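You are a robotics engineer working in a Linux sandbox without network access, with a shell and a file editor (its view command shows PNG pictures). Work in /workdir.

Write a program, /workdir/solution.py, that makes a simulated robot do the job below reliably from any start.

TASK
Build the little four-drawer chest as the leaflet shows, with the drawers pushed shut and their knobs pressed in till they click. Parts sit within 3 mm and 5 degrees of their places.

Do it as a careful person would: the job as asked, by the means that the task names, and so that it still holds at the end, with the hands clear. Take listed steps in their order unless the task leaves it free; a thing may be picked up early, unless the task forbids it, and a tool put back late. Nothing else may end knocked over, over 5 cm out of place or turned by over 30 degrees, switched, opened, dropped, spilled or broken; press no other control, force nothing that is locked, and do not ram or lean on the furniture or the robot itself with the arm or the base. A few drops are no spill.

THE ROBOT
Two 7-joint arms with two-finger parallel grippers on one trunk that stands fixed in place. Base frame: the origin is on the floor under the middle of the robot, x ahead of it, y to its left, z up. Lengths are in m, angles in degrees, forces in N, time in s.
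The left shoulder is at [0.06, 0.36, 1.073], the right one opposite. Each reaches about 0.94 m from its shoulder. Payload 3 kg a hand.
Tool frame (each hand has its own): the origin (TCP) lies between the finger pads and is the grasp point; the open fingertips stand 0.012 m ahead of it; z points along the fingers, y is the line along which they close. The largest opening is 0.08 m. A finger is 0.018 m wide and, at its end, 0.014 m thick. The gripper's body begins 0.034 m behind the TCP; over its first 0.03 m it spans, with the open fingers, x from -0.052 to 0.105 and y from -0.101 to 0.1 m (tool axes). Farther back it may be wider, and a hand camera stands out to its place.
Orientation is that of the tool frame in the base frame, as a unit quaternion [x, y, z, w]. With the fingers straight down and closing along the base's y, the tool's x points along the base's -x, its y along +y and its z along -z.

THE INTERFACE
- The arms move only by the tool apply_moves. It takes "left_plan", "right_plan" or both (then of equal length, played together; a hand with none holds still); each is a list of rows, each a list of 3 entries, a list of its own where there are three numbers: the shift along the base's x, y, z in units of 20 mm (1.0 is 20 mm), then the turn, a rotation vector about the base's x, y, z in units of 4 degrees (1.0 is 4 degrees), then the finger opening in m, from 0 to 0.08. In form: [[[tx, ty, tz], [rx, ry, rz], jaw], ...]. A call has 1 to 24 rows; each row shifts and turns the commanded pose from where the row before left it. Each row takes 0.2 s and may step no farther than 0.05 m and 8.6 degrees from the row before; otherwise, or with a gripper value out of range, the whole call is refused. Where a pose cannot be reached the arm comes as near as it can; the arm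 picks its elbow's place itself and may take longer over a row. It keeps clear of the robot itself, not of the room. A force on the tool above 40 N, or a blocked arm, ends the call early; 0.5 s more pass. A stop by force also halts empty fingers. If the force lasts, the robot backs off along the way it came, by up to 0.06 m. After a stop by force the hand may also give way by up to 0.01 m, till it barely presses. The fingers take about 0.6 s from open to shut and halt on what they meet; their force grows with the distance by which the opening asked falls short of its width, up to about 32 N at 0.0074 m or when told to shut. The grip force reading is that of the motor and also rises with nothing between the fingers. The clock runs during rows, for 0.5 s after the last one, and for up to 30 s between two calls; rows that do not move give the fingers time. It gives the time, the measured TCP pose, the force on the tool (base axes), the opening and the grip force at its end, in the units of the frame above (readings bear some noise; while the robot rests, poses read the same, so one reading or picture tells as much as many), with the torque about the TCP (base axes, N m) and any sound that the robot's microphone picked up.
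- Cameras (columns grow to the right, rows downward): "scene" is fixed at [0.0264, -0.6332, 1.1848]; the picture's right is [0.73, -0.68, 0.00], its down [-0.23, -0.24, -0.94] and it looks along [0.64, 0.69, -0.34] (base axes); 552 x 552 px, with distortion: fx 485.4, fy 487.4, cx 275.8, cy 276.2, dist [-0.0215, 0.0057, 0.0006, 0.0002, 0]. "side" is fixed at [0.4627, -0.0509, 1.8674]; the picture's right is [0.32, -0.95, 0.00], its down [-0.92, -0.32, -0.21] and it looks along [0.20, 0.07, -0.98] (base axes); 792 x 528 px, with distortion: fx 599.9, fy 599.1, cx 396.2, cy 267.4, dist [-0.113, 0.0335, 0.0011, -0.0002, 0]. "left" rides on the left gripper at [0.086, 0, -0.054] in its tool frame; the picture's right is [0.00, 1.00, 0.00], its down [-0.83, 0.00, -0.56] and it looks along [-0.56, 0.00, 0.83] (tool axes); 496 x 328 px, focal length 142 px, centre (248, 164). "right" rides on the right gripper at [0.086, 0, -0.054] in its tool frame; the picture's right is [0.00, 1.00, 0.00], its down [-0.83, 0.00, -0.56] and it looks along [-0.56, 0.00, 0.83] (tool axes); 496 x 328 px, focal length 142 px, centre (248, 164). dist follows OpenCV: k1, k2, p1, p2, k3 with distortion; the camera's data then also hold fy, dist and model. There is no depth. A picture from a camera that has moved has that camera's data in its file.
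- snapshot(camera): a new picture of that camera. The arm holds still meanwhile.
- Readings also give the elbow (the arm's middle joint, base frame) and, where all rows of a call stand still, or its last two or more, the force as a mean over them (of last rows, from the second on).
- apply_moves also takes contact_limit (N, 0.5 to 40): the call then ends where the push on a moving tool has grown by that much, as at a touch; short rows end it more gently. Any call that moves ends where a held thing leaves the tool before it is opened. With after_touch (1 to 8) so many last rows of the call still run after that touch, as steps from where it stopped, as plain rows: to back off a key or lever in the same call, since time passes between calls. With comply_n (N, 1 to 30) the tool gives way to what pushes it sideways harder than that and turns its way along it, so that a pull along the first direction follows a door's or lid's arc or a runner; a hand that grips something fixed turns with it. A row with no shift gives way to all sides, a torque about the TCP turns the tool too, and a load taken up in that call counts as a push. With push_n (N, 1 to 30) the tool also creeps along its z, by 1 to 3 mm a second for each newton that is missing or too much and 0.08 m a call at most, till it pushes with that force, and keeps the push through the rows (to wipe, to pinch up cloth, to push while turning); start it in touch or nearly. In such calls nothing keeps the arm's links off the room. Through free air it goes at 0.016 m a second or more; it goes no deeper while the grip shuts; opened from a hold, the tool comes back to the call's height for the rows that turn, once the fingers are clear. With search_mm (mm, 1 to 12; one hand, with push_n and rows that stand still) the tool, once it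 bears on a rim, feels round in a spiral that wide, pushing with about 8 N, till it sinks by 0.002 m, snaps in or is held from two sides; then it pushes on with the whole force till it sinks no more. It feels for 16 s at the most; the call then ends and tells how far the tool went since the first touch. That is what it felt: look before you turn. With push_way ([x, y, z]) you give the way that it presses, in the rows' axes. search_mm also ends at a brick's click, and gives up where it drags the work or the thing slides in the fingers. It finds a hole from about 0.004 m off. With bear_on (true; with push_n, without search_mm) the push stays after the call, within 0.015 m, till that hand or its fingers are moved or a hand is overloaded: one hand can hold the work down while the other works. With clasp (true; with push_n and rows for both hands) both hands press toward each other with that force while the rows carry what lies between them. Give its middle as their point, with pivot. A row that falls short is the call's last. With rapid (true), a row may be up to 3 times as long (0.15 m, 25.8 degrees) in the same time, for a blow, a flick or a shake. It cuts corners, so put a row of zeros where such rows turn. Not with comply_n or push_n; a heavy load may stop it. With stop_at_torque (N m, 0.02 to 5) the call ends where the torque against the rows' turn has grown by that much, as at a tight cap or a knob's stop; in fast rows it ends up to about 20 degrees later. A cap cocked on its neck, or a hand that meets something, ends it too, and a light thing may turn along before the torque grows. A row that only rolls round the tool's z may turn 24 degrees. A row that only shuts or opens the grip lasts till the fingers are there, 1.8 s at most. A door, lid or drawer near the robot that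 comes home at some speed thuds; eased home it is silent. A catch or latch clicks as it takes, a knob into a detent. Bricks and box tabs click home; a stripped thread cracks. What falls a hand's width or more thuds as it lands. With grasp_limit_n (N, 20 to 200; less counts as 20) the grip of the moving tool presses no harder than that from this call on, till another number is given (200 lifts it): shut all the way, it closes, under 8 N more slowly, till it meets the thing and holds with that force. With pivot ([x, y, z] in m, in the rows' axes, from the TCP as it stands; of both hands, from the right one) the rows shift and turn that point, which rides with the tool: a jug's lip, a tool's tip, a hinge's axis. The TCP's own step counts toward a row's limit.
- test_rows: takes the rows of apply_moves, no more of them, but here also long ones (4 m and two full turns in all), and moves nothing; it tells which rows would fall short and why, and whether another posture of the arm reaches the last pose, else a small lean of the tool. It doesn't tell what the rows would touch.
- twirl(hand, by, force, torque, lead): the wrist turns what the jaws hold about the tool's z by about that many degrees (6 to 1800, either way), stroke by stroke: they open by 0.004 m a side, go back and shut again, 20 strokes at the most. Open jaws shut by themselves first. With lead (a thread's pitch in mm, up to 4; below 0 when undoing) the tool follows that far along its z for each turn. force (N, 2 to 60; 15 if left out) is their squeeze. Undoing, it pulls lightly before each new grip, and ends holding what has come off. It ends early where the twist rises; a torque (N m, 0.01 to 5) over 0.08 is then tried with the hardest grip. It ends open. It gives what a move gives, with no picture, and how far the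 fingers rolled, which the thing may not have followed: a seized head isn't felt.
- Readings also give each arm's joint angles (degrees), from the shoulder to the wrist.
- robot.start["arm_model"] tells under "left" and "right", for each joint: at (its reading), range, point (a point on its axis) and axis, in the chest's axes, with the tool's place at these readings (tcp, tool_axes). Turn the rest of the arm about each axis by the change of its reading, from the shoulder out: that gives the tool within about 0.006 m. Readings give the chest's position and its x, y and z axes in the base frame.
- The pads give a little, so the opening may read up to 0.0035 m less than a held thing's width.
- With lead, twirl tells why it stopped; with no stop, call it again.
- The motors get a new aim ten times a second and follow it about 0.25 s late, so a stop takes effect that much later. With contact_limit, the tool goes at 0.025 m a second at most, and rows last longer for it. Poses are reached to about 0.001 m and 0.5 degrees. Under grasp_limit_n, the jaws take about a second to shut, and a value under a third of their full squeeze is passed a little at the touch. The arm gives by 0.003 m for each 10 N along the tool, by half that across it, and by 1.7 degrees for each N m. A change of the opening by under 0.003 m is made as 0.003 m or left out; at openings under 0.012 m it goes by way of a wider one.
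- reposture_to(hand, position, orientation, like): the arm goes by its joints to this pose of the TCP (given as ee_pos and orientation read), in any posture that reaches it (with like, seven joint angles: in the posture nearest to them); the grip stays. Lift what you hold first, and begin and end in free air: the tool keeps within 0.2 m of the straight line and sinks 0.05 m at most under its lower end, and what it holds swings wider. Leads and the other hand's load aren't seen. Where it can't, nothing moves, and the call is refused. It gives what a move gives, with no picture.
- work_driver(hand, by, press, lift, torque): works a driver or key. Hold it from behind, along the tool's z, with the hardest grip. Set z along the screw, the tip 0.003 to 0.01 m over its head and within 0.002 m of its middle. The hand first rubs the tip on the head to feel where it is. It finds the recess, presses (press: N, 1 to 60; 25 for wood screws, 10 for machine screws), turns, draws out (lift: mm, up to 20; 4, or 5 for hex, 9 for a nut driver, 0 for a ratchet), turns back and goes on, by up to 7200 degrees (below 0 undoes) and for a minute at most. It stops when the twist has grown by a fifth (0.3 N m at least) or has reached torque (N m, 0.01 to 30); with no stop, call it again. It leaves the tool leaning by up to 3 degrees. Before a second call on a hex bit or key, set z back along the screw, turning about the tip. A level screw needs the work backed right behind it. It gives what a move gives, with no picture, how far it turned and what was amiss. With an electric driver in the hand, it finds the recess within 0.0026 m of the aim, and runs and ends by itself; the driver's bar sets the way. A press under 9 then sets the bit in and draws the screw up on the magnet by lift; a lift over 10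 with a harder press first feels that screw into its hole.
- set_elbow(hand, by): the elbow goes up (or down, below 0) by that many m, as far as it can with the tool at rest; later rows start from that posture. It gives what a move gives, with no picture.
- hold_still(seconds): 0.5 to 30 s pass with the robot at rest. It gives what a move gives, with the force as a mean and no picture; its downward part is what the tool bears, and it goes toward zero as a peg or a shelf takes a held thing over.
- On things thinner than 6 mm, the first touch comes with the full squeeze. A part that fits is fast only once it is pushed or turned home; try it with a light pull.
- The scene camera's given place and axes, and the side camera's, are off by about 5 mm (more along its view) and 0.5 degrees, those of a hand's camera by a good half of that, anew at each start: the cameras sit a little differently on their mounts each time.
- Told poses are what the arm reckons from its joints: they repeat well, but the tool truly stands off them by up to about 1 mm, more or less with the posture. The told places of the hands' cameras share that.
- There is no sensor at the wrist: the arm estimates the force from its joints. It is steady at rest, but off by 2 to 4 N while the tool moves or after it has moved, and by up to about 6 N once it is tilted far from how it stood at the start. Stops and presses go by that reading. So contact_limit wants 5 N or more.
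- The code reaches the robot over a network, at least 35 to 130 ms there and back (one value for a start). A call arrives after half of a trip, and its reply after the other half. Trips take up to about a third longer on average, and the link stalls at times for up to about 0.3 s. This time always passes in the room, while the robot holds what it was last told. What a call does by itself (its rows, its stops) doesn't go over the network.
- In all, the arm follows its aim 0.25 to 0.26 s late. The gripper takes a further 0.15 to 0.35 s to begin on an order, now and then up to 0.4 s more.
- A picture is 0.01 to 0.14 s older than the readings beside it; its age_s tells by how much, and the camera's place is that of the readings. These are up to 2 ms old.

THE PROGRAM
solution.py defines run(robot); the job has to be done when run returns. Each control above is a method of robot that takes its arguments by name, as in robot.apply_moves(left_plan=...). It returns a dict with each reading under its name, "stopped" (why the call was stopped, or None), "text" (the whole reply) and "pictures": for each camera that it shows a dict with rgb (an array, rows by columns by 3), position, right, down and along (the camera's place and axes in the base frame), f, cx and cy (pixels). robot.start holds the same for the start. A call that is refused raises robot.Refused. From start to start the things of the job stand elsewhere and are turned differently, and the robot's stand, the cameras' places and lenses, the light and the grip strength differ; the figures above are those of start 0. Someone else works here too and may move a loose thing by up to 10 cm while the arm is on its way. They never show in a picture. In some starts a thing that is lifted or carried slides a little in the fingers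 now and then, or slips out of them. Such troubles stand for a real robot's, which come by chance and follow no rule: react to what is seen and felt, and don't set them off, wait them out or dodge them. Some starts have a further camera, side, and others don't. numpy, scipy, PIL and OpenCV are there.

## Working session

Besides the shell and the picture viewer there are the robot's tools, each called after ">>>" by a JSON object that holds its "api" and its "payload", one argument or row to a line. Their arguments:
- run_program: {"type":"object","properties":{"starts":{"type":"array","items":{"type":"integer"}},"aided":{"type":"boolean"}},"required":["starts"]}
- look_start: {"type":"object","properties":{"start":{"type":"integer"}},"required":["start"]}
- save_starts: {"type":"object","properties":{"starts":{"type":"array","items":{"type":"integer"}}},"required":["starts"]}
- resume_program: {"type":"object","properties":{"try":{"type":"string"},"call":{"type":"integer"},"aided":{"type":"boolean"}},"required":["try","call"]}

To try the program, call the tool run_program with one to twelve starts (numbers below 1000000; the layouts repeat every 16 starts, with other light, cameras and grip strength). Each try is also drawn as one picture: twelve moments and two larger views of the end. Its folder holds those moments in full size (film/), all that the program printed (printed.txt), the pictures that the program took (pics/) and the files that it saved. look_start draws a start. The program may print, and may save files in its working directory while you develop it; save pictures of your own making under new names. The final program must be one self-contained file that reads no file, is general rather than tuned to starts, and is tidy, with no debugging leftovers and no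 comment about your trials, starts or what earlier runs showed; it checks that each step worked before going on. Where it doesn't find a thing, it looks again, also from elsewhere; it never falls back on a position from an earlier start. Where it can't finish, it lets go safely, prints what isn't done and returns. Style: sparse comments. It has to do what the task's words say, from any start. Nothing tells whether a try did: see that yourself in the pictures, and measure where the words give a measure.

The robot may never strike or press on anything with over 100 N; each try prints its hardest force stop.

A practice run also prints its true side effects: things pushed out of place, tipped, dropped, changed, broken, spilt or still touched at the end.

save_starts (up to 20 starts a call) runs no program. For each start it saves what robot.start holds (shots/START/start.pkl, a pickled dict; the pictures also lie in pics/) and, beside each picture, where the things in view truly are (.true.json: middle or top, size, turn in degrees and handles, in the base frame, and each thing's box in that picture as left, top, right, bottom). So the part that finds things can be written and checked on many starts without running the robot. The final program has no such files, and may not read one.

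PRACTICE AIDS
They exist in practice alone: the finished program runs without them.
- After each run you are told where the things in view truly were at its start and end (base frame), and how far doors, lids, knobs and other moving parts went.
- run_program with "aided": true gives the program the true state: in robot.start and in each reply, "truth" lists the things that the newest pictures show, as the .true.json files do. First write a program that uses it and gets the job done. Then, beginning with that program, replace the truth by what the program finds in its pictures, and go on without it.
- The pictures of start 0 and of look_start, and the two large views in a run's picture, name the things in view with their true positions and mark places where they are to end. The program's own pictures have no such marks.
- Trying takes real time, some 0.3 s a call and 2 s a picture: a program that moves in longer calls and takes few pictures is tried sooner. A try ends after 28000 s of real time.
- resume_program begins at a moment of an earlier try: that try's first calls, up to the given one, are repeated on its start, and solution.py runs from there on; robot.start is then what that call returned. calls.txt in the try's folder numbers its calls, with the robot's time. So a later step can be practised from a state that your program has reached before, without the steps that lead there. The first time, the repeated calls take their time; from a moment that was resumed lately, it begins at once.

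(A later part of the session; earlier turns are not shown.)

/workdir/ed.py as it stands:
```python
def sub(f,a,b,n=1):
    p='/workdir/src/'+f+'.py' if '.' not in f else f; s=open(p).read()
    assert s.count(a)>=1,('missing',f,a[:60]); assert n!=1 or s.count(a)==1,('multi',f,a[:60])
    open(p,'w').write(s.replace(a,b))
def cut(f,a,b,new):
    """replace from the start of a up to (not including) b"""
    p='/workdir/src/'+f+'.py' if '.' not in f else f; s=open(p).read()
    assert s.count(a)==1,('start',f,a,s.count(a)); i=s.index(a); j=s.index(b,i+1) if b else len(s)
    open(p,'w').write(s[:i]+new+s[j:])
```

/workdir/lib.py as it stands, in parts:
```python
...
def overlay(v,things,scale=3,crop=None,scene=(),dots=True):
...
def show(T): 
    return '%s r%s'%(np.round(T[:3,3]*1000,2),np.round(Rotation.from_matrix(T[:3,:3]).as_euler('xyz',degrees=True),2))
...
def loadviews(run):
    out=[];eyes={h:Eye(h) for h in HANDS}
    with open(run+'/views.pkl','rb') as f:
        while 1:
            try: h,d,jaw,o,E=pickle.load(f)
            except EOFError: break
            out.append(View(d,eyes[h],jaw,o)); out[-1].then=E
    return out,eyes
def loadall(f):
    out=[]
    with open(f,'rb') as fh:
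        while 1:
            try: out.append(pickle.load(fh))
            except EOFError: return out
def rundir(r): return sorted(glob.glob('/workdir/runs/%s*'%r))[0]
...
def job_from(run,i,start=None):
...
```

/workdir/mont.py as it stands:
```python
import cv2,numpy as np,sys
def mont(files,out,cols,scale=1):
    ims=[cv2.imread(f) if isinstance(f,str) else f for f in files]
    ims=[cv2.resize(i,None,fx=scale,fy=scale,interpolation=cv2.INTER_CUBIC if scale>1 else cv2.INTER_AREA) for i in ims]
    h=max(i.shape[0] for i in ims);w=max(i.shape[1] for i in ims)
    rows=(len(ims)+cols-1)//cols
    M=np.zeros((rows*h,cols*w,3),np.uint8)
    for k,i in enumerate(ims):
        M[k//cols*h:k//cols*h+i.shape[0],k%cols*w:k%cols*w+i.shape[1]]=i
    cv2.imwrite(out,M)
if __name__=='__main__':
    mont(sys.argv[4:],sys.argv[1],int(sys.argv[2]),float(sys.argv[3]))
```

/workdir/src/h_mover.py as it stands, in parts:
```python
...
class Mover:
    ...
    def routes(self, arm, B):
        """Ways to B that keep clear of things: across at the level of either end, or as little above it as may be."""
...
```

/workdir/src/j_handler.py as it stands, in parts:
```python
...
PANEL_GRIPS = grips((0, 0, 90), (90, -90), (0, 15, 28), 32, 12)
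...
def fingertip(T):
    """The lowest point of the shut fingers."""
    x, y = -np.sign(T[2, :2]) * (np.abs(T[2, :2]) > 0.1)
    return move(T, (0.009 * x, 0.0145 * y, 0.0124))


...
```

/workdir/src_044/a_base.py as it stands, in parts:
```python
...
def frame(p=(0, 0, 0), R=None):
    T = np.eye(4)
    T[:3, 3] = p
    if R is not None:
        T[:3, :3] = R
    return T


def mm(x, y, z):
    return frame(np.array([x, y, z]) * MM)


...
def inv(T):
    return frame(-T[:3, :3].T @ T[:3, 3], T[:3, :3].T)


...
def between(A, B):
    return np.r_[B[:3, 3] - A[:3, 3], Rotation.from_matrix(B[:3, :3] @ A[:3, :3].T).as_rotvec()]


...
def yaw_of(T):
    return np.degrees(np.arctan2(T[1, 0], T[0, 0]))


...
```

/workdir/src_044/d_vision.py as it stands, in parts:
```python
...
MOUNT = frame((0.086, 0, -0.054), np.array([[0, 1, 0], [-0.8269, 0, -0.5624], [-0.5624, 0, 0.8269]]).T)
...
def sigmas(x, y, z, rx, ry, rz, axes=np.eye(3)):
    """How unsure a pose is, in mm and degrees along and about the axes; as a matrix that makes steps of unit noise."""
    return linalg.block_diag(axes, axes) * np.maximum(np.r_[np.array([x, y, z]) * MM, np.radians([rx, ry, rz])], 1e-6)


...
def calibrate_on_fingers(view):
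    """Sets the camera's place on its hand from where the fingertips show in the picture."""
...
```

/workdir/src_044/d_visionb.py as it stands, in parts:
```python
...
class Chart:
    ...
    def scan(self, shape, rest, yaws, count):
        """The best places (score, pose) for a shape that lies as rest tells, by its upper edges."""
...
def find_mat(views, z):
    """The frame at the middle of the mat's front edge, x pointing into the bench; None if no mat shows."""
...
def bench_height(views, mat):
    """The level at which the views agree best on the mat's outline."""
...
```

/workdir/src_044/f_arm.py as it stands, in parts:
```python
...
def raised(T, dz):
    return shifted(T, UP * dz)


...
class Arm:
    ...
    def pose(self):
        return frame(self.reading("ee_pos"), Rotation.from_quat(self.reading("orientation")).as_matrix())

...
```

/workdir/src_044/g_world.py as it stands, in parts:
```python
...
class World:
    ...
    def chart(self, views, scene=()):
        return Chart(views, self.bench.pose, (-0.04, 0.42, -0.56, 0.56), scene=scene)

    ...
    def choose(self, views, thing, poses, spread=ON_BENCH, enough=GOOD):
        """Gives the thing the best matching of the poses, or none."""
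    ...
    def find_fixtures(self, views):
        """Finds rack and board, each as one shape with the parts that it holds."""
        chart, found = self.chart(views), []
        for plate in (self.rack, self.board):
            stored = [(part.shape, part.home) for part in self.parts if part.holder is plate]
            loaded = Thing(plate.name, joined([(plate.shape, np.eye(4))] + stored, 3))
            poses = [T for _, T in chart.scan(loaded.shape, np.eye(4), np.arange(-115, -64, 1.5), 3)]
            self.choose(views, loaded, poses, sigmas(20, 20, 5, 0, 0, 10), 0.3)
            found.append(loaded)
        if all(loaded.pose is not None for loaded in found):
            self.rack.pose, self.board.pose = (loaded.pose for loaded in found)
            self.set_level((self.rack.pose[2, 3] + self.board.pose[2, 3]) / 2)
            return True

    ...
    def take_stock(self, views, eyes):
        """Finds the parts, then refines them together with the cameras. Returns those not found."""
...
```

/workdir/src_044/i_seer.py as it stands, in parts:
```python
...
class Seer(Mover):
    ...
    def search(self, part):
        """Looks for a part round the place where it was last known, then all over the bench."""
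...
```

```bash
cd /workdir; grep -c leant runs/044*/trace.txt; python3 tv.py 044_start41 221 275 all | cut -c1-170
```

```text
runs/044_start37/trace.txt:0
runs/044_start39/trace.txt:0
runs/044_start41/trace.txt:0
runs/044_start46/trace.txt:0
runs/044_start65/trace.txt:0
223.6 l n8 [693.4 283.6 894.6] r[179.9 0.1 178.9] F[-0.8 -0.3 -1.1] w320 
#S v34 right m0.90 [692.7 282.8 748.3] r[-91.1] T[0.2 0.2 0.7]
225.5 l n5 [693.2 282.7 874.5] r[-179.8 -0.5 178.9] F[-0.9 0.1 0.4] w320 
#S v35 right m0.92 [692.4 283.1 748.1] r[-90.9] T[0.6 -0.1 0.9]
227.8 l n8 {cl: 6} [692.6 282.6 838.3] r[-179.8 -0.5 179] F[-1.2 0.6 -0.5] w320 
229.1 l n1 [692.6 282.6 838.5] r[-179.8 -0.3 178.9] F[-1.5 0.9 1.2] w120 
230.1 l n2 [692.6 282.6 838.5] r[-179.8 -0.5 179] F[-0.9 0.8 -0.4] w120 
231.7 l n5 [693 283.2 850.3] r[-179.8 -0.3 178.9] F[-1 0.5 -0.2] w120 
# TROUBLE the right slipped out of the fingers
237.5 l n16 [692.3 283.1 998.7] r[179.8 10.1 120.1] F[-0.4 0.2 -0.3] w796 
242.0 l n17 [692.5 283.2 948.9] r[180 10.1 180] F[0.2 1.9 0.3] w796 
246.3 l n16 [692.4 281.8 999.6] r[-179.8 10.1 -120] F[-1.1 -0.6 -0.4] w796 
252.1 l n18 [693.8 283.9 893.7] r[179.9 -0 179.3] F[-0.4 0 0.2] w325 
#S v39 right m0.81 [693.3 283.6 747.9] r[-91.1] T[0.7 -0.6 1.1]
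253.2 l n1 [693.6 283.2 874.5] r[179.9 -0 178.9] F[-0.4 0.3 0.4] w325 
#S v40 right m0.90 [693.4 283.6 748] r[-90.9] T[0.6 -0.6 1]
255.5 l n8 {cl: 6} [693.1 283.2 838.2] r[179.9 -0 178.9] F[-0.2 -1.2 0.8] w325 
256.9 l n1 [693.1 283.2 838.3] r[179.9 -0 178.9] F[0 -1.2 0.9] w120 
258.0 l n2 [693.1 283.2 838.3] r[179.9 -0 178.9] F[-0.3 -1.3 1] w120 
259.6 l n5 [693.1 283.6 850.1] r[179.9 -0 178.9] F[-0.3 -0.6 -0.3] w120 
# TROUBLE the right slipped out of the fingers
271.6 l n24 [564.7 359.3 1089.2] r[180 0 179.7] F[-0.8 -0.4 0.2] w000 heard: thud
274.1 l n6 [408.8 359.4 1089.4] r[180 0 179.7] F[-0.2 0.8 0.3] w000 
```

```bash
cd /workdir; python3 tv.py 044_start39 450 560 | cut -c1-170
```

```text
#S v70 plinth m0.52 [727.9 76.2 740.6] r[-89.5] T[1.1 0.8 -0.6]
# # fit_drawer
#S v71 drawer m0.59 [828.8 -194.8 755.7] r[-90] T[3.2 0.8 -6.4]
#S v72 drawer m0.53 [829.6 -194.9 755.7] r[-90.1] T[2.4 0.9 -6.4]
460.1 r n8 {cl: 6} [786.2 -194 796.7] r[-179.7 -47.2 -0.4] F[-0.8 -1.1 1.8] w589 
#H v73 drawer m0.52 off [-0.5 -0 1.1] r[0.1 -0 0.2] T[0.3 -0.4 -7.1]
#S v73 plinth m0.71 [728.1 75.9 740.3] r[-89.6] T[0.9 1.1 -0.3]
#H v74 drawer m0.73 off [0.3 -0.7 -4] r[0.6 -0.1 -0.1] T[1.7 0.4 -1.6]
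#S v74 plinth m0.80 [734.5 78.7 740.2] r[-89.1] T[1.5 1.3 -0.2]
#H v75 drawer m0.69 off [0.6 -4.2 -6.8] r[-3.9 -0.2 -0.3] T[1.7 -0.1 -0.8]
# TROUBLE the drawer has slid to the fingertips
# test r n4 right hand would fall short: row 1, 2, 3, 4 (row 1: the arm would meet the other arm; short by 0.012 m and 0.0
# test r n4 right hand would fall short: row 1, 2, 3, 4 (row 1: the arm would meet the other arm; short by 0.036 m and 0.0
# test r n3 right hand would fall short: row 1, 2, 3 (row 1: the arm would meet the other arm; short by 0.144 m and 0.0 de
# test r n4 right hand would fall short: row 1, 2, 3, 4 (row 1: the arm would meet the other arm; short by 0.012 m and 0.0
# test r n4 right hand would fall short: row 1, 2, 3, 4 (row 1: the arm would meet the other arm; short by 0.036 m and 0.0
# test r n3 right hand would fall short: row 1, 2, 3 (row 1: the arm would meet the other arm; short by 0.144 m and 0.0 de
# TROUBLE the right hand did not get to its place
#H v76 drawer m0.58 off [0.7 -8.9 -13.4] r[-9.6 -0.2 -0.3] T[-0 0.4 -1.8]
489.4 r n1 [786.3 -194.1 863.6] r[-179.7 -56.8 -0.3] F[-1.7 -0.1 -0.4] w533 
492.9 r n14 {cl: 5} [786.3 -195.6 802.3] r[-179.7 -56.7 -0.3] F[-1.7 1 -1.2] w533 TOUCH14
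#S v77 drawer m0.51 [826.8 -196.6 755.7] r[-89.5] T[2.2 1.6 -6.4]
#S v78 drawer m0.53 [828.9 -340.9 755.6] r[-90.8] T[3.1 1.9 -6.3]
# TROUBLE the drawer is not where it was
#S v79 drawer m0.45 [828.9 -340.9 755.6] r[-90.8] T[3.1 1.9 -6.3]
516.3 r n14 [695 -339.2 1067.2] r[-179.6 -46.5 -0.5] F[0.4 1.2 -0.3] w594 
520.5 r repos n0 {hand: right} [694.9 -341.5 1066.8] r[179.8 9.8 120] F[-0.2 0.9 0.5] w594 
544.6 l n19 [734.9 319.7 956.1] r[179.8 -0.2 -179.8] F[-0.9 1.3 0.1] w795 
545.7 r set_e n0 {hand: right, by: 0.25} [409.5 -359.1 1096.5] r[-179.9 -0.3 -179.7] F[-1.6 2.2 0.2] w799 right hand out of reach, approached as far a
```

```bash
cd /workdir; python3 - <<'EOF'
from lib import *
for r in ('044_start39','044_start46'):
    E=loadall(rundir(r)+'/events.pkl'); e=E[0]
    print(r,'rack',show(e['rack']),'board',show(e['board']))
    for p,(pose,*_) in zip(World().parts,e['parts']): print('  ',p.name,show(pose))
EOF
python3 - <<'EOF'
import re
L=open('/workdir/runs/044_start41/calls.txt').read().split('\n')
for l in L:
    m=re.search(r'([\d.]+) ?s',l)
    if m and 259<float(m.group(1))<272: print(l[:200])
print(L[5][:200])
EOF
```

```text
044_start39 rack [763.33 324.56 746.56] r[ -0.    -0.   -89.67] board [ 783.25 -228.83  746.56] r[  0.     0.   -90.66]
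   plinth [824.72  45.22 746.56] r[ -0.     0.   -87.34]
   left side panel [680.53 423.46 755.56] r[  0.     0.   -89.73]
   right side panel [680.86 293.31 755.56] r[ -0.     0.   -89.35]
   middle panel [677.81 360.02 755.56] r[ -0.    -0.   -90.17]
   back panel [693.33 217.76 755.56] r[ 0.   -0.   -0.45]
   dowel [772.45 158.31 746.51] r[-0. -0.  0.]
   dowel [686.72 196.34 755.56] r[ 0. -0.  0.]
   top [869.26 327.12 755.56] r[ 0.    0.   -6.21]
   drawer [ 830.93 -119.3   755.56] r[ -0.    -0.   -90.33]
   drawer [ 830.86 -192.57  755.56] r[ -0.    -0.   -90.01]
   drawer [ 830.79 -264.86  755.56] r[ -0.     0.   -90.25]
   drawer [ 830.31 -337.23  755.56] r[ -0.    -0.   -89.89]
   knob [ 706.07 -117.08  764.56] r[ -0.    -0.   -90.64]
   knob [ 704.19 -189.54  764.56] r[ -0.    -0.   -90.95]
   knob [ 701.35 -263.11  764.56] r[ -0.    -0.   -90.95]
   knob [ 700.98 -338.24  764.56] r[ -0.   -0.  -90.8]
044_start46 rack [709.27 274.33 745.26] r[ -0.    -0.   -88.88] board [ 731.91 -279.34  745.26] r[ -0.     0.   -90.05]
   plinth [759.45 -17.16 745.26] r[ -0.    -0.   -99.91]
   left side panel [626.46 372.1  754.26] r[ -0.    -0.   -89.13]
   right side panel [626.8  243.2  754.26] r[ -0.    -0.   -89.44]
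   middle panel [624.64 308.45 754.26] r[ -0.    -0.   -88.97]
   back panel [641.38 167.34 754.26] r[-0.   0.   1.8]
   dowel [655.2  100.06 745.26] r[ 0.  0. -0.]
   dowel [632.28  96.18 745.26] r[0. 0. 0.]
   top [780.93 306.44 754.26] r[ 0.    0.   88.35]
   drawer [ 779.32 -169.3   754.26] r[  0.    -0.   -90.36]
   drawer [ 779.26 -241.92  754.26] r[  0.     0.   -90.19]
   drawer [ 779.12 -314.59  754.26] r[  0.    -0.   -90.28]
   drawer [ 778.69 -387.93  754.26] r[  0.     0.   -88.69]
   knob [ 654.17 -166.65  763.26] r[  0.    -0.   -90.55]
   knob [ 653.53 -239.95  763.26] r[  0.    -0.   -90.69]
   knob [ 651.11 -313.02  763.26] r[  0.   -0.  -90.9]
   knob [ 649.61 -388.23  763.26] r[  0.   -0.  -90.6]
215 259.6 s apply_moves
216 260.0 s test_rows
217 265.1 s apply_moves
218 265.4 s test_rows
219 271.6 s apply_moves
6 6.8 s apply_moves
```

```bash
cd /workdir; cat > q12.py <<'EOF'
"""replay survey: level"""
from lib import *
import sys,time
from multiprocessing import Pool
def prep(d):
    V,eyes=loadviews(d); n0=min(loadall(d+'/events.pkl')[0]['n'],15); W=World()
    for v in V[:2]: calibrate_on_fingers(v)
    level=1.073-0.29; mat=find_mat(V[:4],level); W.bench.pose=find_mat(V[:4],bench_height(V[:4],mat))
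    return W,V[4:n0],eyes
def one(d):
    W,V,eyes=prep(d); z0=W.level; t=time.time()
    ok=W.find_fixtures(V); z1=W.level
    if not ok: return d[-11:]+' no fixtures'
    lost=W.take_stock(V,list(eyes.values()))
    return '%s n%d mat %.1f fix %.1f stock %.1f  match %.2f lost %d  %.0fs'%(d[-11:],len(V),z0*1e3,z1*1e3,W.level*1e3,np.mean([p.match for p in W.parts]),len(lost),time.time()-t)
if __name__=='__main__':
    ds=[d for r in sys.argv[1:] for d in sorted(glob.glob('/workdir/runs/%s*'%r)) if glob.glob(d+'/events.pkl')]
    for l in Pool(2).imap(one,ds): print(l,flush=True)
EOF
OMP_NUM_THREADS=1 python3 q12.py 030 033 040 043 044
```

```text
030_start17 n11 mat 741.0 fix 739.9 stock 738.4  match 0.73 lost 0  13s
030_start19 n11 mat 741.0 fix 740.1 stock 739.5  match 0.66 lost 0  12s
030_start20 n11 mat 745.0 fix 740.8 stock 739.7  match 0.69 lost 0  13s
030_start22 n11 mat 745.0 fix 740.7 stock 739.2  match 0.75 lost 0  12s
030_start24 n11 mat 745.0 fix 740.9 stock 739.8  match 0.65 lost 0  12s
030_start26 n11 mat 745.0 fix 740.7 stock 738.6  match 0.71 lost 0  12s
033_start17 n11 mat 741.0 fix 739.9 stock 738.6  match 0.73 lost 0  12s
033_start24 n11 mat 745.0 fix 740.2 stock 740.0  match 0.64 lost 0  11s
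033_start26 n11 mat 745.0 fix 740.9 stock 738.5  match 0.72 lost 0  12s
033_start27 n11 mat 741.0 fix 739.6 stock 738.0  match 0.75 lost 0  13s
033_start29 n11 mat 741.0 fix 739.6 stock 738.9  match 0.75 lost 0  13s
033_start31 n11 mat 745.0 fix 740.8 stock 740.0  match 0.65 lost 0  11s
040_start33 n11 mat 745.0 fix 741.7 stock 739.2  match 0.70 lost 0  12s
040_start42 n11 mat 745.0 fix 740.0 stock 739.5  match 0.65 lost 0  12s
040_start44 n11 mat 745.0 fix 739.9 stock 739.9  match 0.75 lost 0  12s
040_start47 n11 mat 741.0 fix 739.9 stock 740.3  match 0.66 lost 0  11s
043_start34 n11 mat 741.0 fix 739.0 stock 738.1  match 0.75 lost 0  12s
043_start43 n11 mat 745.0 fix 739.7 stock 738.9  match 0.73 lost 0  12s
043_start49 n11 mat 745.0 fix 740.3 stock 738.3  match 0.71 lost 0  12s
043_start58 n11 mat 745.0 fix 740.7 stock 739.7  match 0.66 lost 0  13s
044_start37 n11 mat 745.0 fix 740.8 stock 739.9  match 0.75 lost 0  12s
044_start39 n11 mat 749.0 fix 747.5 stock 747.3  match 0.47 lost 0  12s
044_start41 n11 mat 745.0 fix 740.1 stock 739.2  match 0.68 lost 0  12s
044_start46 no fixtures
044_start65 n11 mat 745.0 fix 741.3 stock 739.2  match 0.71 lost 0  11s
```

```bash
cd /workdir; cat > q13.py <<'EOF'
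from lib import *
import sys
for d in [d for r in sys.argv[1:] for d in sorted(glob.glob('/workdir/runs/%s*'%r)) if glob.glob(d+'/events.pkl')]:
    V,eyes=loadviews(d); s=d[-11:]
    for v in V[:2]:
        m=calibrate_on_fingers(v); last=[w for w in V if w.eye is v.eye][-1].then
        f=lambda T:np.round(between(MOUNT,T)*[1e3,1e3,1e3,57,57,57],1)
        s+=' | m%.2f %s -> %s'%(m,f(v.eye.pose)[:3],f(last))
    print(s)
EOF
OMP_NUM_THREADS=1 python3 q13.py 040 043 044
python3 - <<'EOF'
from lib import *
ims=[]
for r in ('044_start39','044_start46'):
    V,eyes=loadviews(rundir(r))
    for v in V[:2]:
        ims.append(overlay(v,[],2,(60,436,120,328)))
cv2.imwrite('/tmp/a.png',np.vstack([np.hstack(ims[:2]),np.hstack(ims[2:])]))
EOF
```

```text
040_start33 | m0.72 [ 6.8  4.  -3.4] -> [ 6.8  4.  -3.4  0.  -0.  -0. ] | m0.97 [-0.9 -2.9  1.8] -> [-0.8 -2.   2.8  0.2 -0.2  0. ]
040_start42 | m0.81 [ 2.2 -2.  -0.8] -> [ 2.3 -2.4 -0.1 -0.  -0.2 -0.2] | m0.93 [ 0.3  1.3 -1.2] -> [ 0.3  1.4 -0.9  0.   0.1 -0. ]
040_start44 | m0.98 [ 1.   0.4 -1.3] -> [ 0.9 -0.1 -1.5 -0.3  0.1 -0. ] | m1.00 [-3.2  1.6  0.6] -> [-3.2  1.8  0.3  0.  -0.1  0.2]
040_start47 | m0.97 [-2.9  2.  -0.7] -> [-2.9  2.1 -0.4  0.1 -0.   0.2] | m0.91 [-4.2  0.8  0.2] -> [-3.8  0.2 -0.9 -0.  -0.2 -0.2]
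043_start34 | m0.90 [ 0.5  0.1 -1. ] -> [ 0.8 -0.  -0.2  0.  -0.1 -0.2] | m0.86 [-1.3  0.7 -3.1] -> [-0.7  0.1 -2.7 -0.  -0.2 -0.3]
043_start43 | m0.91 [ 0.7 -0.2  1.8] -> [ 0.7 -0.4  2.5 -0.1  0.  -0.1] | m0.90 [ 0.4  0.1 -2.8] -> [ 0.4  0.1 -2.8 -0.   0.  -0. ]
043_start49 | m0.91 [0.2 0.4 0.6] -> [ 0.2  0.4  0.6  0.   0.  -0. ] | m0.68 [ 4.9 -2.  -3. ] -> [ 4.6 -1.9 -2.1  0.2  0.1  0. ]
043_start58 | m0.81 [ 0.7 -0.9 -0.4] -> [ 0.6 -0.7 -0.3  0.2  0.1  0.1] | m0.90 [-1.1 -0.5  2.7] -> [-1.1 -0.2  3.1  0.1  0.1  0.3]
044_start37 | m0.85 [ 0.1 -0.1 -2.9] -> [ 0.1 -0.4 -2.3  0.2 -0.1 -0.4] | m0.95 [-1.7 -0.6  2.1] -> [-1.7 -0.4  1.5  0.2 -0.1 -0.1]
044_start39 | m0.97 [ 2.  -0.5 -6.5] -> [ 3.3  0.3 -8.4  0.  -0.6  0.2] | m0.84 [0.8 3.  0.9] -> [ 2.   4.1 -1.8  0.2 -0.4 -0.1]
044_start41 | m0.77 [-3.7 -0.1  5.4] -> [-4.2 -0.   6.2 -0.1 -0.   0. ] | m0.81 [ 0.7 -0.4  2. ] -> [ 1.  -0.5  3.1  0.1 -0.2 -0.2]
044_start46 | m0.97 [ 1.7 -0.7 -4. ] -> [ 3.3 -1.3 -5.2 -0.1 -0.7 -0. ] | m0.65 [ 0.6 -0.5  1.7] -> [ 1.9  1.7  1.1  0.5 -0.7 -0.1]
044_start65 | m0.93 [ 1.  -1.3 -3.9] -> [ 1.  -1.3 -3.9  0.  -0.  -0. ] | m0.82 [-5.   2.1  2.6] -> [-5.4  1.6  3.   0.2  0.2 -0.3]
```

View /tmp/a.png

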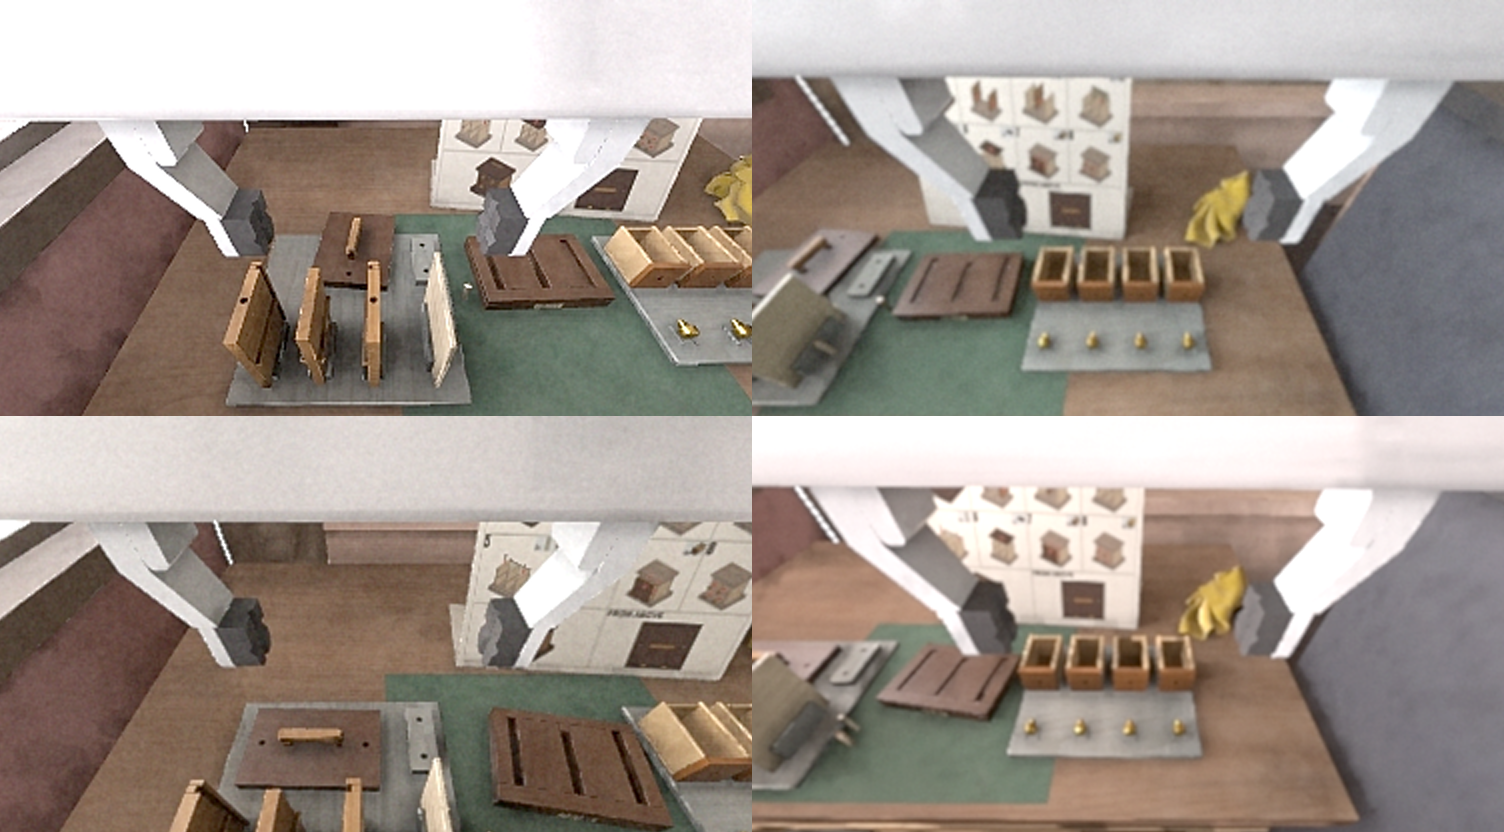

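```bash
cd /workdir; cat > /tmp/e.py <<'EOF'
from ed import *
G='src/g_world.py'
cut(G,'''            poses = [T for _, T in chart.scan(loaded.shape''','''            found.append(loaded)''','''            poses = [T for lift in range(-16, 9, 4) for _, T in chart.scan(loaded.shape, mm(0, 0, lift), np.arange(-115, -64, 1.5), 2)]
            self.choose(views, loaded, poses, sigmas(20, 20, 5, 0, 0, 10), 0.3)
            print(plate.name, loaded.match.__round__(2), loaded.pose is not None and loaded.pose[2, 3].round(4), end=' ')
''')
EOF
python3 /tmp/e.py; OMP_NUM_THREADS=1 python3 q12.py 044 043 040
```

```text
044_start37 n11 mat 745.0 fix 739.8 stock 739.5  match 0.75 lost 0  22s
044_start39 n11 mat 749.0 fix 739.9 stock 739.0  match 0.70 lost 0  21s
044_start41 n11 mat 745.0 fix 739.8 stock 739.0  match 0.68 lost 0  22s
044_start46 n11 mat 749.0 fix 738.9 stock 738.3  match 0.69 lost 0  22s
044_start65 n11 mat 745.0 fix 739.7 stock 739.1  match 0.73 lost 0  22s
043_start34 n11 mat 741.0 fix 739.0 stock 738.1  match 0.75 lost 0  23s
043_start43 n11 mat 745.0 fix 739.3 stock 738.9  match 0.73 lost 0  24s
043_start49 n11 mat 745.0 fix 739.6 stock 738.2  match 0.71 lost 0  22s
043_start58 n11 mat 745.0 fix 740.5 stock 739.7  match 0.66 lost 0  23s
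040_start33 n11 mat 745.0 fix 740.0 stock 738.6  match 0.70 lost 0  22s
040_start42 n11 mat 745.0 fix 739.9 stock 739.4  match 0.65 lost 0  22s
040_start44 n11 mat 745.0 fix 739.5 stock 739.8  match 0.75 lost 0  22s
rack 0.78 0.7394 board 0.61 0.7405 rack 0.78 0.7395 board 0.67 0.74 rack 0.71 0.7397 board 0.7 0.7398 rack 0.79 0.7394 board 0.79 0.7392 rack 0.54 0.7409 board 0.85 0.7402 rack 0.66 0.7399 board 0.82 0.7392 rack 0.67 0.7403 board 0.81 0.7393 rack 0.75 0.7395 board 0.56 0.7383 rack 0.8 0.7389 board 0.82 0.7392 rack 0.78 0.7395 board 0.71 0.7397 rack 0.72 0.7399 board 0.77 0.74 rack 0.77 0.7396 board 0.6 0.7401 rack 0.61 0.7407 board 0.74 0.7393 040_start47 n11 mat 741.0 fix 740.0 stock 740.3  match 0.66 lost 0  21s
```

```bash
cd /workdir; sed -i '/print(plate.name, loaded.match/d' src/g_world.py; python3 - <<'EOF'
from lib import *
for d in sorted(glob.glob('runs/04[034]*')):
    L=open(d+'/trace.txt').read().split('\n'); out=[]; e=loadall(d+'/events.pkl')[0]
    for i,l in enumerate(L):
        if 'bear_on' in l and "26" in l.split('}')[0] and 'contact_limit' in L[i-1]:
            p=np.array(re.search(r'\[([-\d. ]+)\] r',l).group(1).split(),float); r=np.array(re.search(r' r\[([-\d. ]+)\]',l).group(1).split(),float)
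            T=frame(p/1e3,Rotation.from_euler('xyz',r,degrees=True).as_matrix()); out.append(fingertip(T)[2]*1e3-132)
    print(d[5:],'stock %.1f'%(e['rack'][2,3]*1e3),np.round(out,1)[:4])
EOF
```

```text
040_start33 stock 739.2 [738.8 738.7 738.6 738.5]
040_start42 stock 739.5 [739.9 739.9 740.1 739.9]
040_start44 stock 739.9 [740.4 740.3 740.4 740.2]
040_start47 stock 740.2 []
043_start34 stock 738.1 [739.1 739.2 739.3]
043_start43 stock 738.9 []
043_start49 stock 738.3 [738.7 738.6 738.8 738.8]
043_start58 stock 739.7 [739.9 739.5]
044_start37 stock 739.9 [739.9 740.1]
044_start39 stock 746.6 [740.  740.1 740.2 740. ]
044_start41 stock 739.2 []
044_start46 stock 745.3 [739.9 739.9 740.  739.9]
044_start65 stock 739.1 [739.1 739.1 738.8 738.8]
```

```bash
cd /workdir; cat > u14.py <<'EOF'
from lib import *
E=loadall(rundir('044_start41')+'/troubles.pkl')
for e in E[:3]:
    s=e['state']; print(e['msg'],s['time_s'],s['left_ee_pos'],s['stopped'],re.findall('heard.*',s['text']),show(e['bench']))
j=job_from('044_start41',1); W=j.world; arm=j.arms[0]; p=W.panels[1]
p.pose=p.holder.pose@p.home; grip=PANEL_GRIPS[0]
for grip in PANEL_GRIPS[:2]:
    T=raised(p.pose@grip.pose,0.012)
    if abs(yaw_of(T))>90: break
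arm.state['left_ee_pos']=T[:3,3]; arm.state['left_orientation']=Rotation.from_matrix(T[:3,:3]).as_quat(); arm.aim=T; arm.held=p; p.hand='left'; p.pose=inv(grip.pose); arm.jaw=0; arm.state['left_gripper_width']=0.012
B=raised(W.chest.pose@p.seat,0.026)@grip.pose
for way in itertools.islice(j.routes(arm,B),8): print([np.round(X[:3,3]*1e3) for X in way])
EOF
python3 u14.py
```

```text
the plinth is not where it was 168.6 [0.4099, 0.3604, 1.0896] None [] [594.88  52.51 739.21] r[ 0.    0.   -0.04]
the right side panel slipped out of the fingers 233.3 [0.6928, 0.2833, 0.9319] stopped in row 4 (left hand): the held thing left the tool; the commanded pose is now the measured one [] [594.88  52.51 739.21] r[ 0.    0.   -0.04]
the right side panel slipped out of the fingers 265.1 [0.7355, -0.0022, 0.9096] stopped in row 24 (left hand): the held thing left the tool; the commanded pose is now the measured one ['heard: thud'] [594.88  52.51 739.21] r[ 0.    0.   -0.04]
[array([693., 284., 965.]), array([736.,  -2., 965.]), array([736.,  -2., 869.])]
[array([693., 284., 965.]), array([736., 284., 965.]), array([736.,  -2., 965.]), array([736.,  -2., 869.])]
[array([693., 284., 965.]), array([693.,  -2., 965.]), array([736.,  -2., 965.]), array([736.,  -2., 869.])]
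[array([693., 284., 965.]), array([634., 141., 965.]), array([736.,  -2., 965.]), array([736.,  -2., 869.])]
[array([693., 284., 953.]), array([736.,  -2., 953.]), array([736.,  -2., 869.])]
[array([693., 284., 953.]), array([736., 284., 953.]), array([736.,  -2., 953.]), array([736.,  -2., 869.])]
[array([693., 284., 953.]), array([693.,  -2., 953.]), array([736.,  -2., 953.]), array([736.,  -2., 869.])]
[array([693., 284., 953.]), array([634., 141., 953.]), array([736.,  -2., 953.]), array([736.,  -2., 869.])]
```

```bash
cd /workdir; grep -n -B22 -A22 "TROUBLE" runs/044_start65/trace.txt | sed 's/ @.*//; s/  */ /g; s/^[0-9]*-//; s/apply //' | cut -c1-140 | grep -v "^# test"
```

```text
1006.4 r n1 [ 517.2 -297.7 845.4] r[-179.5 -47. -27.9] F[ 0.5 0.1 -1.8] w0.0168 
1007.5 r n1 {'contact_limit': 6} [ 517.2 -297.3 847.1] r[-179.6 -47. -28. ] F[-1. -0.2 -4.9] w0.0168 stopped in row 1 (right hand): the forc
1008.6 r n3 {'push_n': 9, 'push_way': [0.8865694496441398, -0.4625955154932799, -1.786260105024598e-06]} [ 520.1 -298.5 847. ] r[-179.5 -46.
1009.8 r n1 [ 521. -299.3 848. ] r[-179.7 -46.9 -27.8] F[-4.8 1.9 -0.9] w0.0292 
1010.6 r n1 [ 521.1 -299.4 847.9] r[-179.7 -46.9 -27.8] F[-4.8 1.9 -1. ] w0.0292 
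1012.2 r n5 [ 481.6 -279.1 848.1] r[-179.6 -47. -27.8] F[0.9 0.9 1.3] w0.0296 
# # fit_knob
1013.8 l n5 [ 630.6 -316.7 911.3] r[134.9 -0.1 1.9] F[-0.3 -0.3 -1.9] w0.0000 
1019.6 l n24 [ 341.1 67.3 1088.9] r[177. 5.2 122. ] F[ 0.7 -0.5 -1.2] w0.0000 
1021.0 l n4 [ 307.1 112. 1088.7] r[-180. -0.1 135. ] F[ 1.8 -0.6 -1.6] w0.0000 
1026.5 r n14 [ 302.6 -638.4 809. ] r[-180. 20.1 -45.6] F[ 1.3 -0.1 -1. ] w0.0296 
# sight v124 knob m0.54 [ 295.6 -631.9 757. ] r[ 0. 0. -135.7] TRUE[-0.6 -1.1 1. ]
1028.3 r n5 [ 297.2 -632.8 788.1] r[-180. 20.1 -45.6] F[ 0.9 0.3 -0.3] w0.0296 
# sight v125 knob m0.55 [ 294.8 -631.7 757.2] r[ 0. 0. -135.3] TRUE[ 0.2 -1.3 0.8]
1030.2 r n6 {'contact_limit': 6} [ 289.8 -626.4 764. ] r[-180. 20.1 -45.6] F[1.1 1.1 0.6] w0.0296 
1031.5 r n1 [ 290. -626.3 764.1] r[-180. 20.1 -45.6] F[1.7 1.5 0.8] w0.0220 
1032.4 r n2 [ 290. -626.3 764.1] r[-180. 20.1 -45.6] F[1.7 1.4 0.8] w0.0220 
1033.6 r n1 [ 290. -626.3 764.1] r[-180. 20.1 -45.6] F[1.3 1.1 0.8] w0.0300 
1034.6 r n1 [ 289.8 -626.4 764.9] r[-180. 20.1 -45.6] F[1.9 0.8 0.2] w0.0300 
1035.5 r n1 [ 289.7 -626.3 764.9] r[-180. 20.1 -45.6] F[1.8 0.9 0.3] w0.0220 
1036.5 r n2 [ 289.7 -626.3 764.9] r[-180. 20.1 -45.5] F[1.8 1. 0.3] w0.0220 
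1038.0 r n1 [ 289.7 -626.3 764.9] r[-180. 20.1 -45.5] F[1.8 0.9 0.3] w0.0300 
682:# TROUBLE the fingers missed the knob
1041.2 r n11 [ 286.5 -622.9 1058.7] r[-180. 20.1 -45.6] F[ 1.5 0.9 -0.6] w0.0300 
1047.6 r repos n0 {'hand': 'right'} [ 286.4 -623.4 1059.3] r[179.8 10. 75.1] F[ 0.3 0.9 -0.3] w0.0300 
1050.0 r n8 [ 294.2 -631. 899. ] r[-179.6 10.1 74.7] F[1.8 0.9 0.6] w0.0800 
1053.3 r n12 [ 295.3 -632.4 899.7] r[-179.9 10.2 134.5] F[ 0.2 1.4 -1. ] w0.0800 
1056.3 r n10 [ 294.7 -632.5 900.1] r[-179.9 9.8 -167.1] F[ 2.4 1.8 -0.5] w0.0800 
1057.4 r n3 [ 294.8 -632.1 899.2] r[-179.9 9.8 -165.1] F[-0.4 2.7 0.5] w0.0800 
1061.3 r n13 [ 307.7 -608.4 912.5] r[-179.9 0. 134.8] F[2.6 0.5 0.2] w0.0800 
1063.3 r n7 [ 306.8 -608.3 1089.9] r[180. 0. 134.8] F[ 0.1 0.3 -1.4] w0.0800 
1069.1 l n24 [ 633. -317.2 1041.5] r[135.1 0. 2.5] F[ 1.1 0.2 -0.4] w0.0000 
1070.7 l n5 [ 632.9 -317.3 939.9] r[135.1 0. 2.5] F[ 0.2 -0.5 1.2] w0.0000 
1071.5 l n1 [ 631.1 -316.2 940.1] r[135.1 0. 2.5] F[ 0.4 -1. 0.4] w0.0000 
# sight v129 plinth m0.85 [ 561.5 -359.3 739.1] r[ -0. 0. -117.6] TRUE[0.5 0.3 0.9]
1073.4 l n6 [ 630.9 -316.8 898.1] r[135.1 0. 2.5] F[-0.3 1.2 1.2] w0.0000 
1074.7 l n3 {'contact_limit': 6} [ 631.4 -316.9 890.3] r[135.1 0. 2.5] F[0.3 0.4 1.1] w0.0000 stopped in row 3 (left hand): the force on the
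1076.0 l n4 {'push_n': 26, 'push_way': [-0.0, -0.0, -1.0], 'bear_on': True} [ 632.6 -316.9 889.9] r[134.5 -0.4 2.5] F[-4.6 2.3 24.3] w0.0000
1077.7 l n5 [ 631. -316.3 912.7] r[135.1 -0.2 2.3] F[ 0.3 -0.7 -0.7] w0.0000 
1083.5 l n24 [ 340.5 68.4 1089.5] r[176.7 5.2 122. ] F[-0.2 -0.7 -1.1] w0.0000 
1084.8 l n4 [ 306. 112.5 1089.5] r[179.8 0.3 135. ] F[ 1.1 -1.7 -0.4] w0.0000 
1090.5 r n24 [ 295.6 -631.7 809.9] r[180. 0. 52.3] F[-0.1 0.3 -0.8] w0.0380 
1091.2 r n1 [ 295.5 -631.6 810. ] r[180. 0. 52.3] F[ 0. 0.4 -0.8] w0.0380 
# sight v130 knob m0.53 [ 296.7 -631.4 757.1] r[ -0. -0. -127.6] TRUE[-1.7 -1.6 0.9]
1093.0 r n5 [ 297.1 -632. 788. ] r[180. 0. 52.3] F[0.1 2. 0.5] w0.0380 
```

```bash
cd /workdir; grep -n -B12 -A12 "could not be put back" runs/044_start46/trace.txt | sed 's/ @.*//; s/  */ /g; s/^[0-9]*-//; s/apply //' | cut -c1-170; grep -n -B3 -A8 "did not get to its place" runs/044_start39/trace.txt | sed 's/ @.*//; s/  */ /g; s/^[0-9]*-//; s/apply //' | cut -c1-170
```

```text
614.0 r n8 {'contact_limit': 6} [ 737.5 -171.7 795.5] r[180. -46.8 -0.5] F[ 0.3 1.4 -1.8] w0.0593 
615.5 r n1 [ 737.1 -170.7 796.3] r[179.7 -47.2 -0.3] F[-0.6 1.3 1.3] w0.0534 
617.2 r n2 [ 737.8 -170.9 796.1] r[179.7 -47.2 -0.3] F[-0.4 1.5 2. ] w0.0534 
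620.6 r n14 [ 706.1 -171.3 837.3] r[180. -47.1 -0.5] F[ 0.8 2.9 -3.5] w0.0534 
625.9 r n23 [498.7 65. 809.7] r[179.7 -47.1 -0.3] F[0.6 1.8 0.2] w0.0534 
# held v99 drawer m0.64 off [ 1.1 -1.9 -9.9] r[-1.2 -0.1 -0.5] TRUE[1. 1.8 1.8]
# TROUBLE the drawer has slid to the fingertips
# noroute r [ 737.5 -170.1 864.3] r[-179.8 -48.2 0.3]
628.0 r n4 {'contact_limit': 5} [499.2 64.3 792.8] r[179.7 -47. -0.3] F[ 1.1 1. -1.2] w0.0534 
629.3 r n1 [499.7 64.4 792.5] r[179.7 -47. -0.3] F[1.4 1.6 0.1] w0.0593 
630.1 r n1 [499.6 64.4 792.5] r[179.7 -47. -0.3] F[1.3 1.5 0. ] w0.0593 
631.5 r n4 [499.4 64.5 832.5] r[179.9 -47. -0.3] F[-1.4 2.1 -0.8] w0.0593 
378:# TROUBLE the drawer could not be put back
633.1 l n5 [715. 26.8 908.4] r[179.9 -0. -1.1] F[-1.9 -1.6 0.2] w0.0000 
634.5 r set_e n0 {'hand': 'right', 'by': 0.25} [499.3 64.8 832.6] r[179.9 -47. -0.3] F[ 2.6 1.7 -0.3] w0.0593 right hand out of reach, approached as far as the arm can: r
# test r n3 right hand would fall short: row 1, 2, 3 (row 1: the arm would meet the other arm; short by 0.112 m and 0.0 de
# test r n4 right hand would fall short: row 1, 2, 3 (row 1: the arm would meet the other arm; short by 0.112 m and 0.0 de
# test r n4 right hand would fall short: row 1, 2, 3, 4 (row 1: the arm would meet the other arm; short by 0.112 m and 0.0
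# test r n4 right hand would fall short: row 1, 2 (row 1: the arm would meet the other arm; short by 0.112 m and 0.0 degre
641.4 r n24 [ 415. -341.1 833.1] r[-177.1 -0. -173.7] F[ 0.3 -0.7 0.2] w0.0593 
644.4 r n12 [ 410.8 -357.8 1095.1] r[ 179.9 0.1 -179.9] F[ 0.1 0.4 -1.2] w0.0593 
649.5 l n21 [594.5 62.3 905.8] r[-179.9 10.2 120.1] F[ 0.4 -0.4 -0.1] w0.0800 
653.1 l n13 [594.7 63.2 905.7] r[-179.9 9.9 -180. ] F[-1.3 -0.6 -1.8] w0.0800 
656.6 l n13 [594.2 62.9 905.5] r[-179.9 10. -119.7] F[-1.3 -0.4 0.7] w0.0800 
659.8 l n7 [ 593.9 62.9 1065.4] r[-179.9 10. -119.7] F[-0.5 -2.1 -0.4] w0.0800 
# test r n4 right hand would fall short: row 1, 2, 3, 4 (row 1: the arm would meet the other arm; short by 0.036 m and 0.0
# test r n3 right hand would fall short: row 1, 2, 3 (row 1: the arm would meet the other arm; short by 0.144 m and 0.0 de
487.1 r n23 [ 799.3 -197.4 857.2] r[-179.3 -51.2 -0.2] F[-0.9 0.8 -0.6] w0.0533 
321:# TROUBLE the right hand did not get to its place
488.4 r n2 [ 787.1 -195. 860.2] r[-179.8 -50.9 -0.2] F[-1.5 -0.5 -0.9] w0.0533 
# held v76 drawer m0.58 off [ 0.7 -8.9 -13.4] r[-9.6 -0.2 -0.3] TRUE[-0. 0.4 -1.8]
489.4 r n1 [ 786.3 -194.1 863.6] r[-179.7 -56.8 -0.3] F[-1.7 -0.1 -0.4] w0.0533 
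492.9 r n14 {'contact_limit': 5} [ 786.3 -195.6 802.3] r[-179.7 -56.7 -0.3] F[-1.7 1. -1.2] w0.0533 stopped in row 14 (right hand): the force on the tool changed by as mu
494.0 r n1 [ 786.4 -194.8 803.1] r[-179.7 -56.8 -0.3] F[-1.6 0.6 -1.5] w0.0594 
494.8 r n1 [ 786.3 -194.8 802.9] r[-179.7 -56.7 -0.3] F[-1.6 0.5 -1.4] w0.0594 
496.2 r n4 [ 785.8 -194.8 842.8] r[-179.7 -56.7 -0.3] F[-0.4 1. -1.6] w0.0594 
# sight v77 drawer m0.51 [ 826.8 -196.6 755.7] r[ -0. -0. -89.5] TRUE[ 2.2 1.6 -6.4]
```

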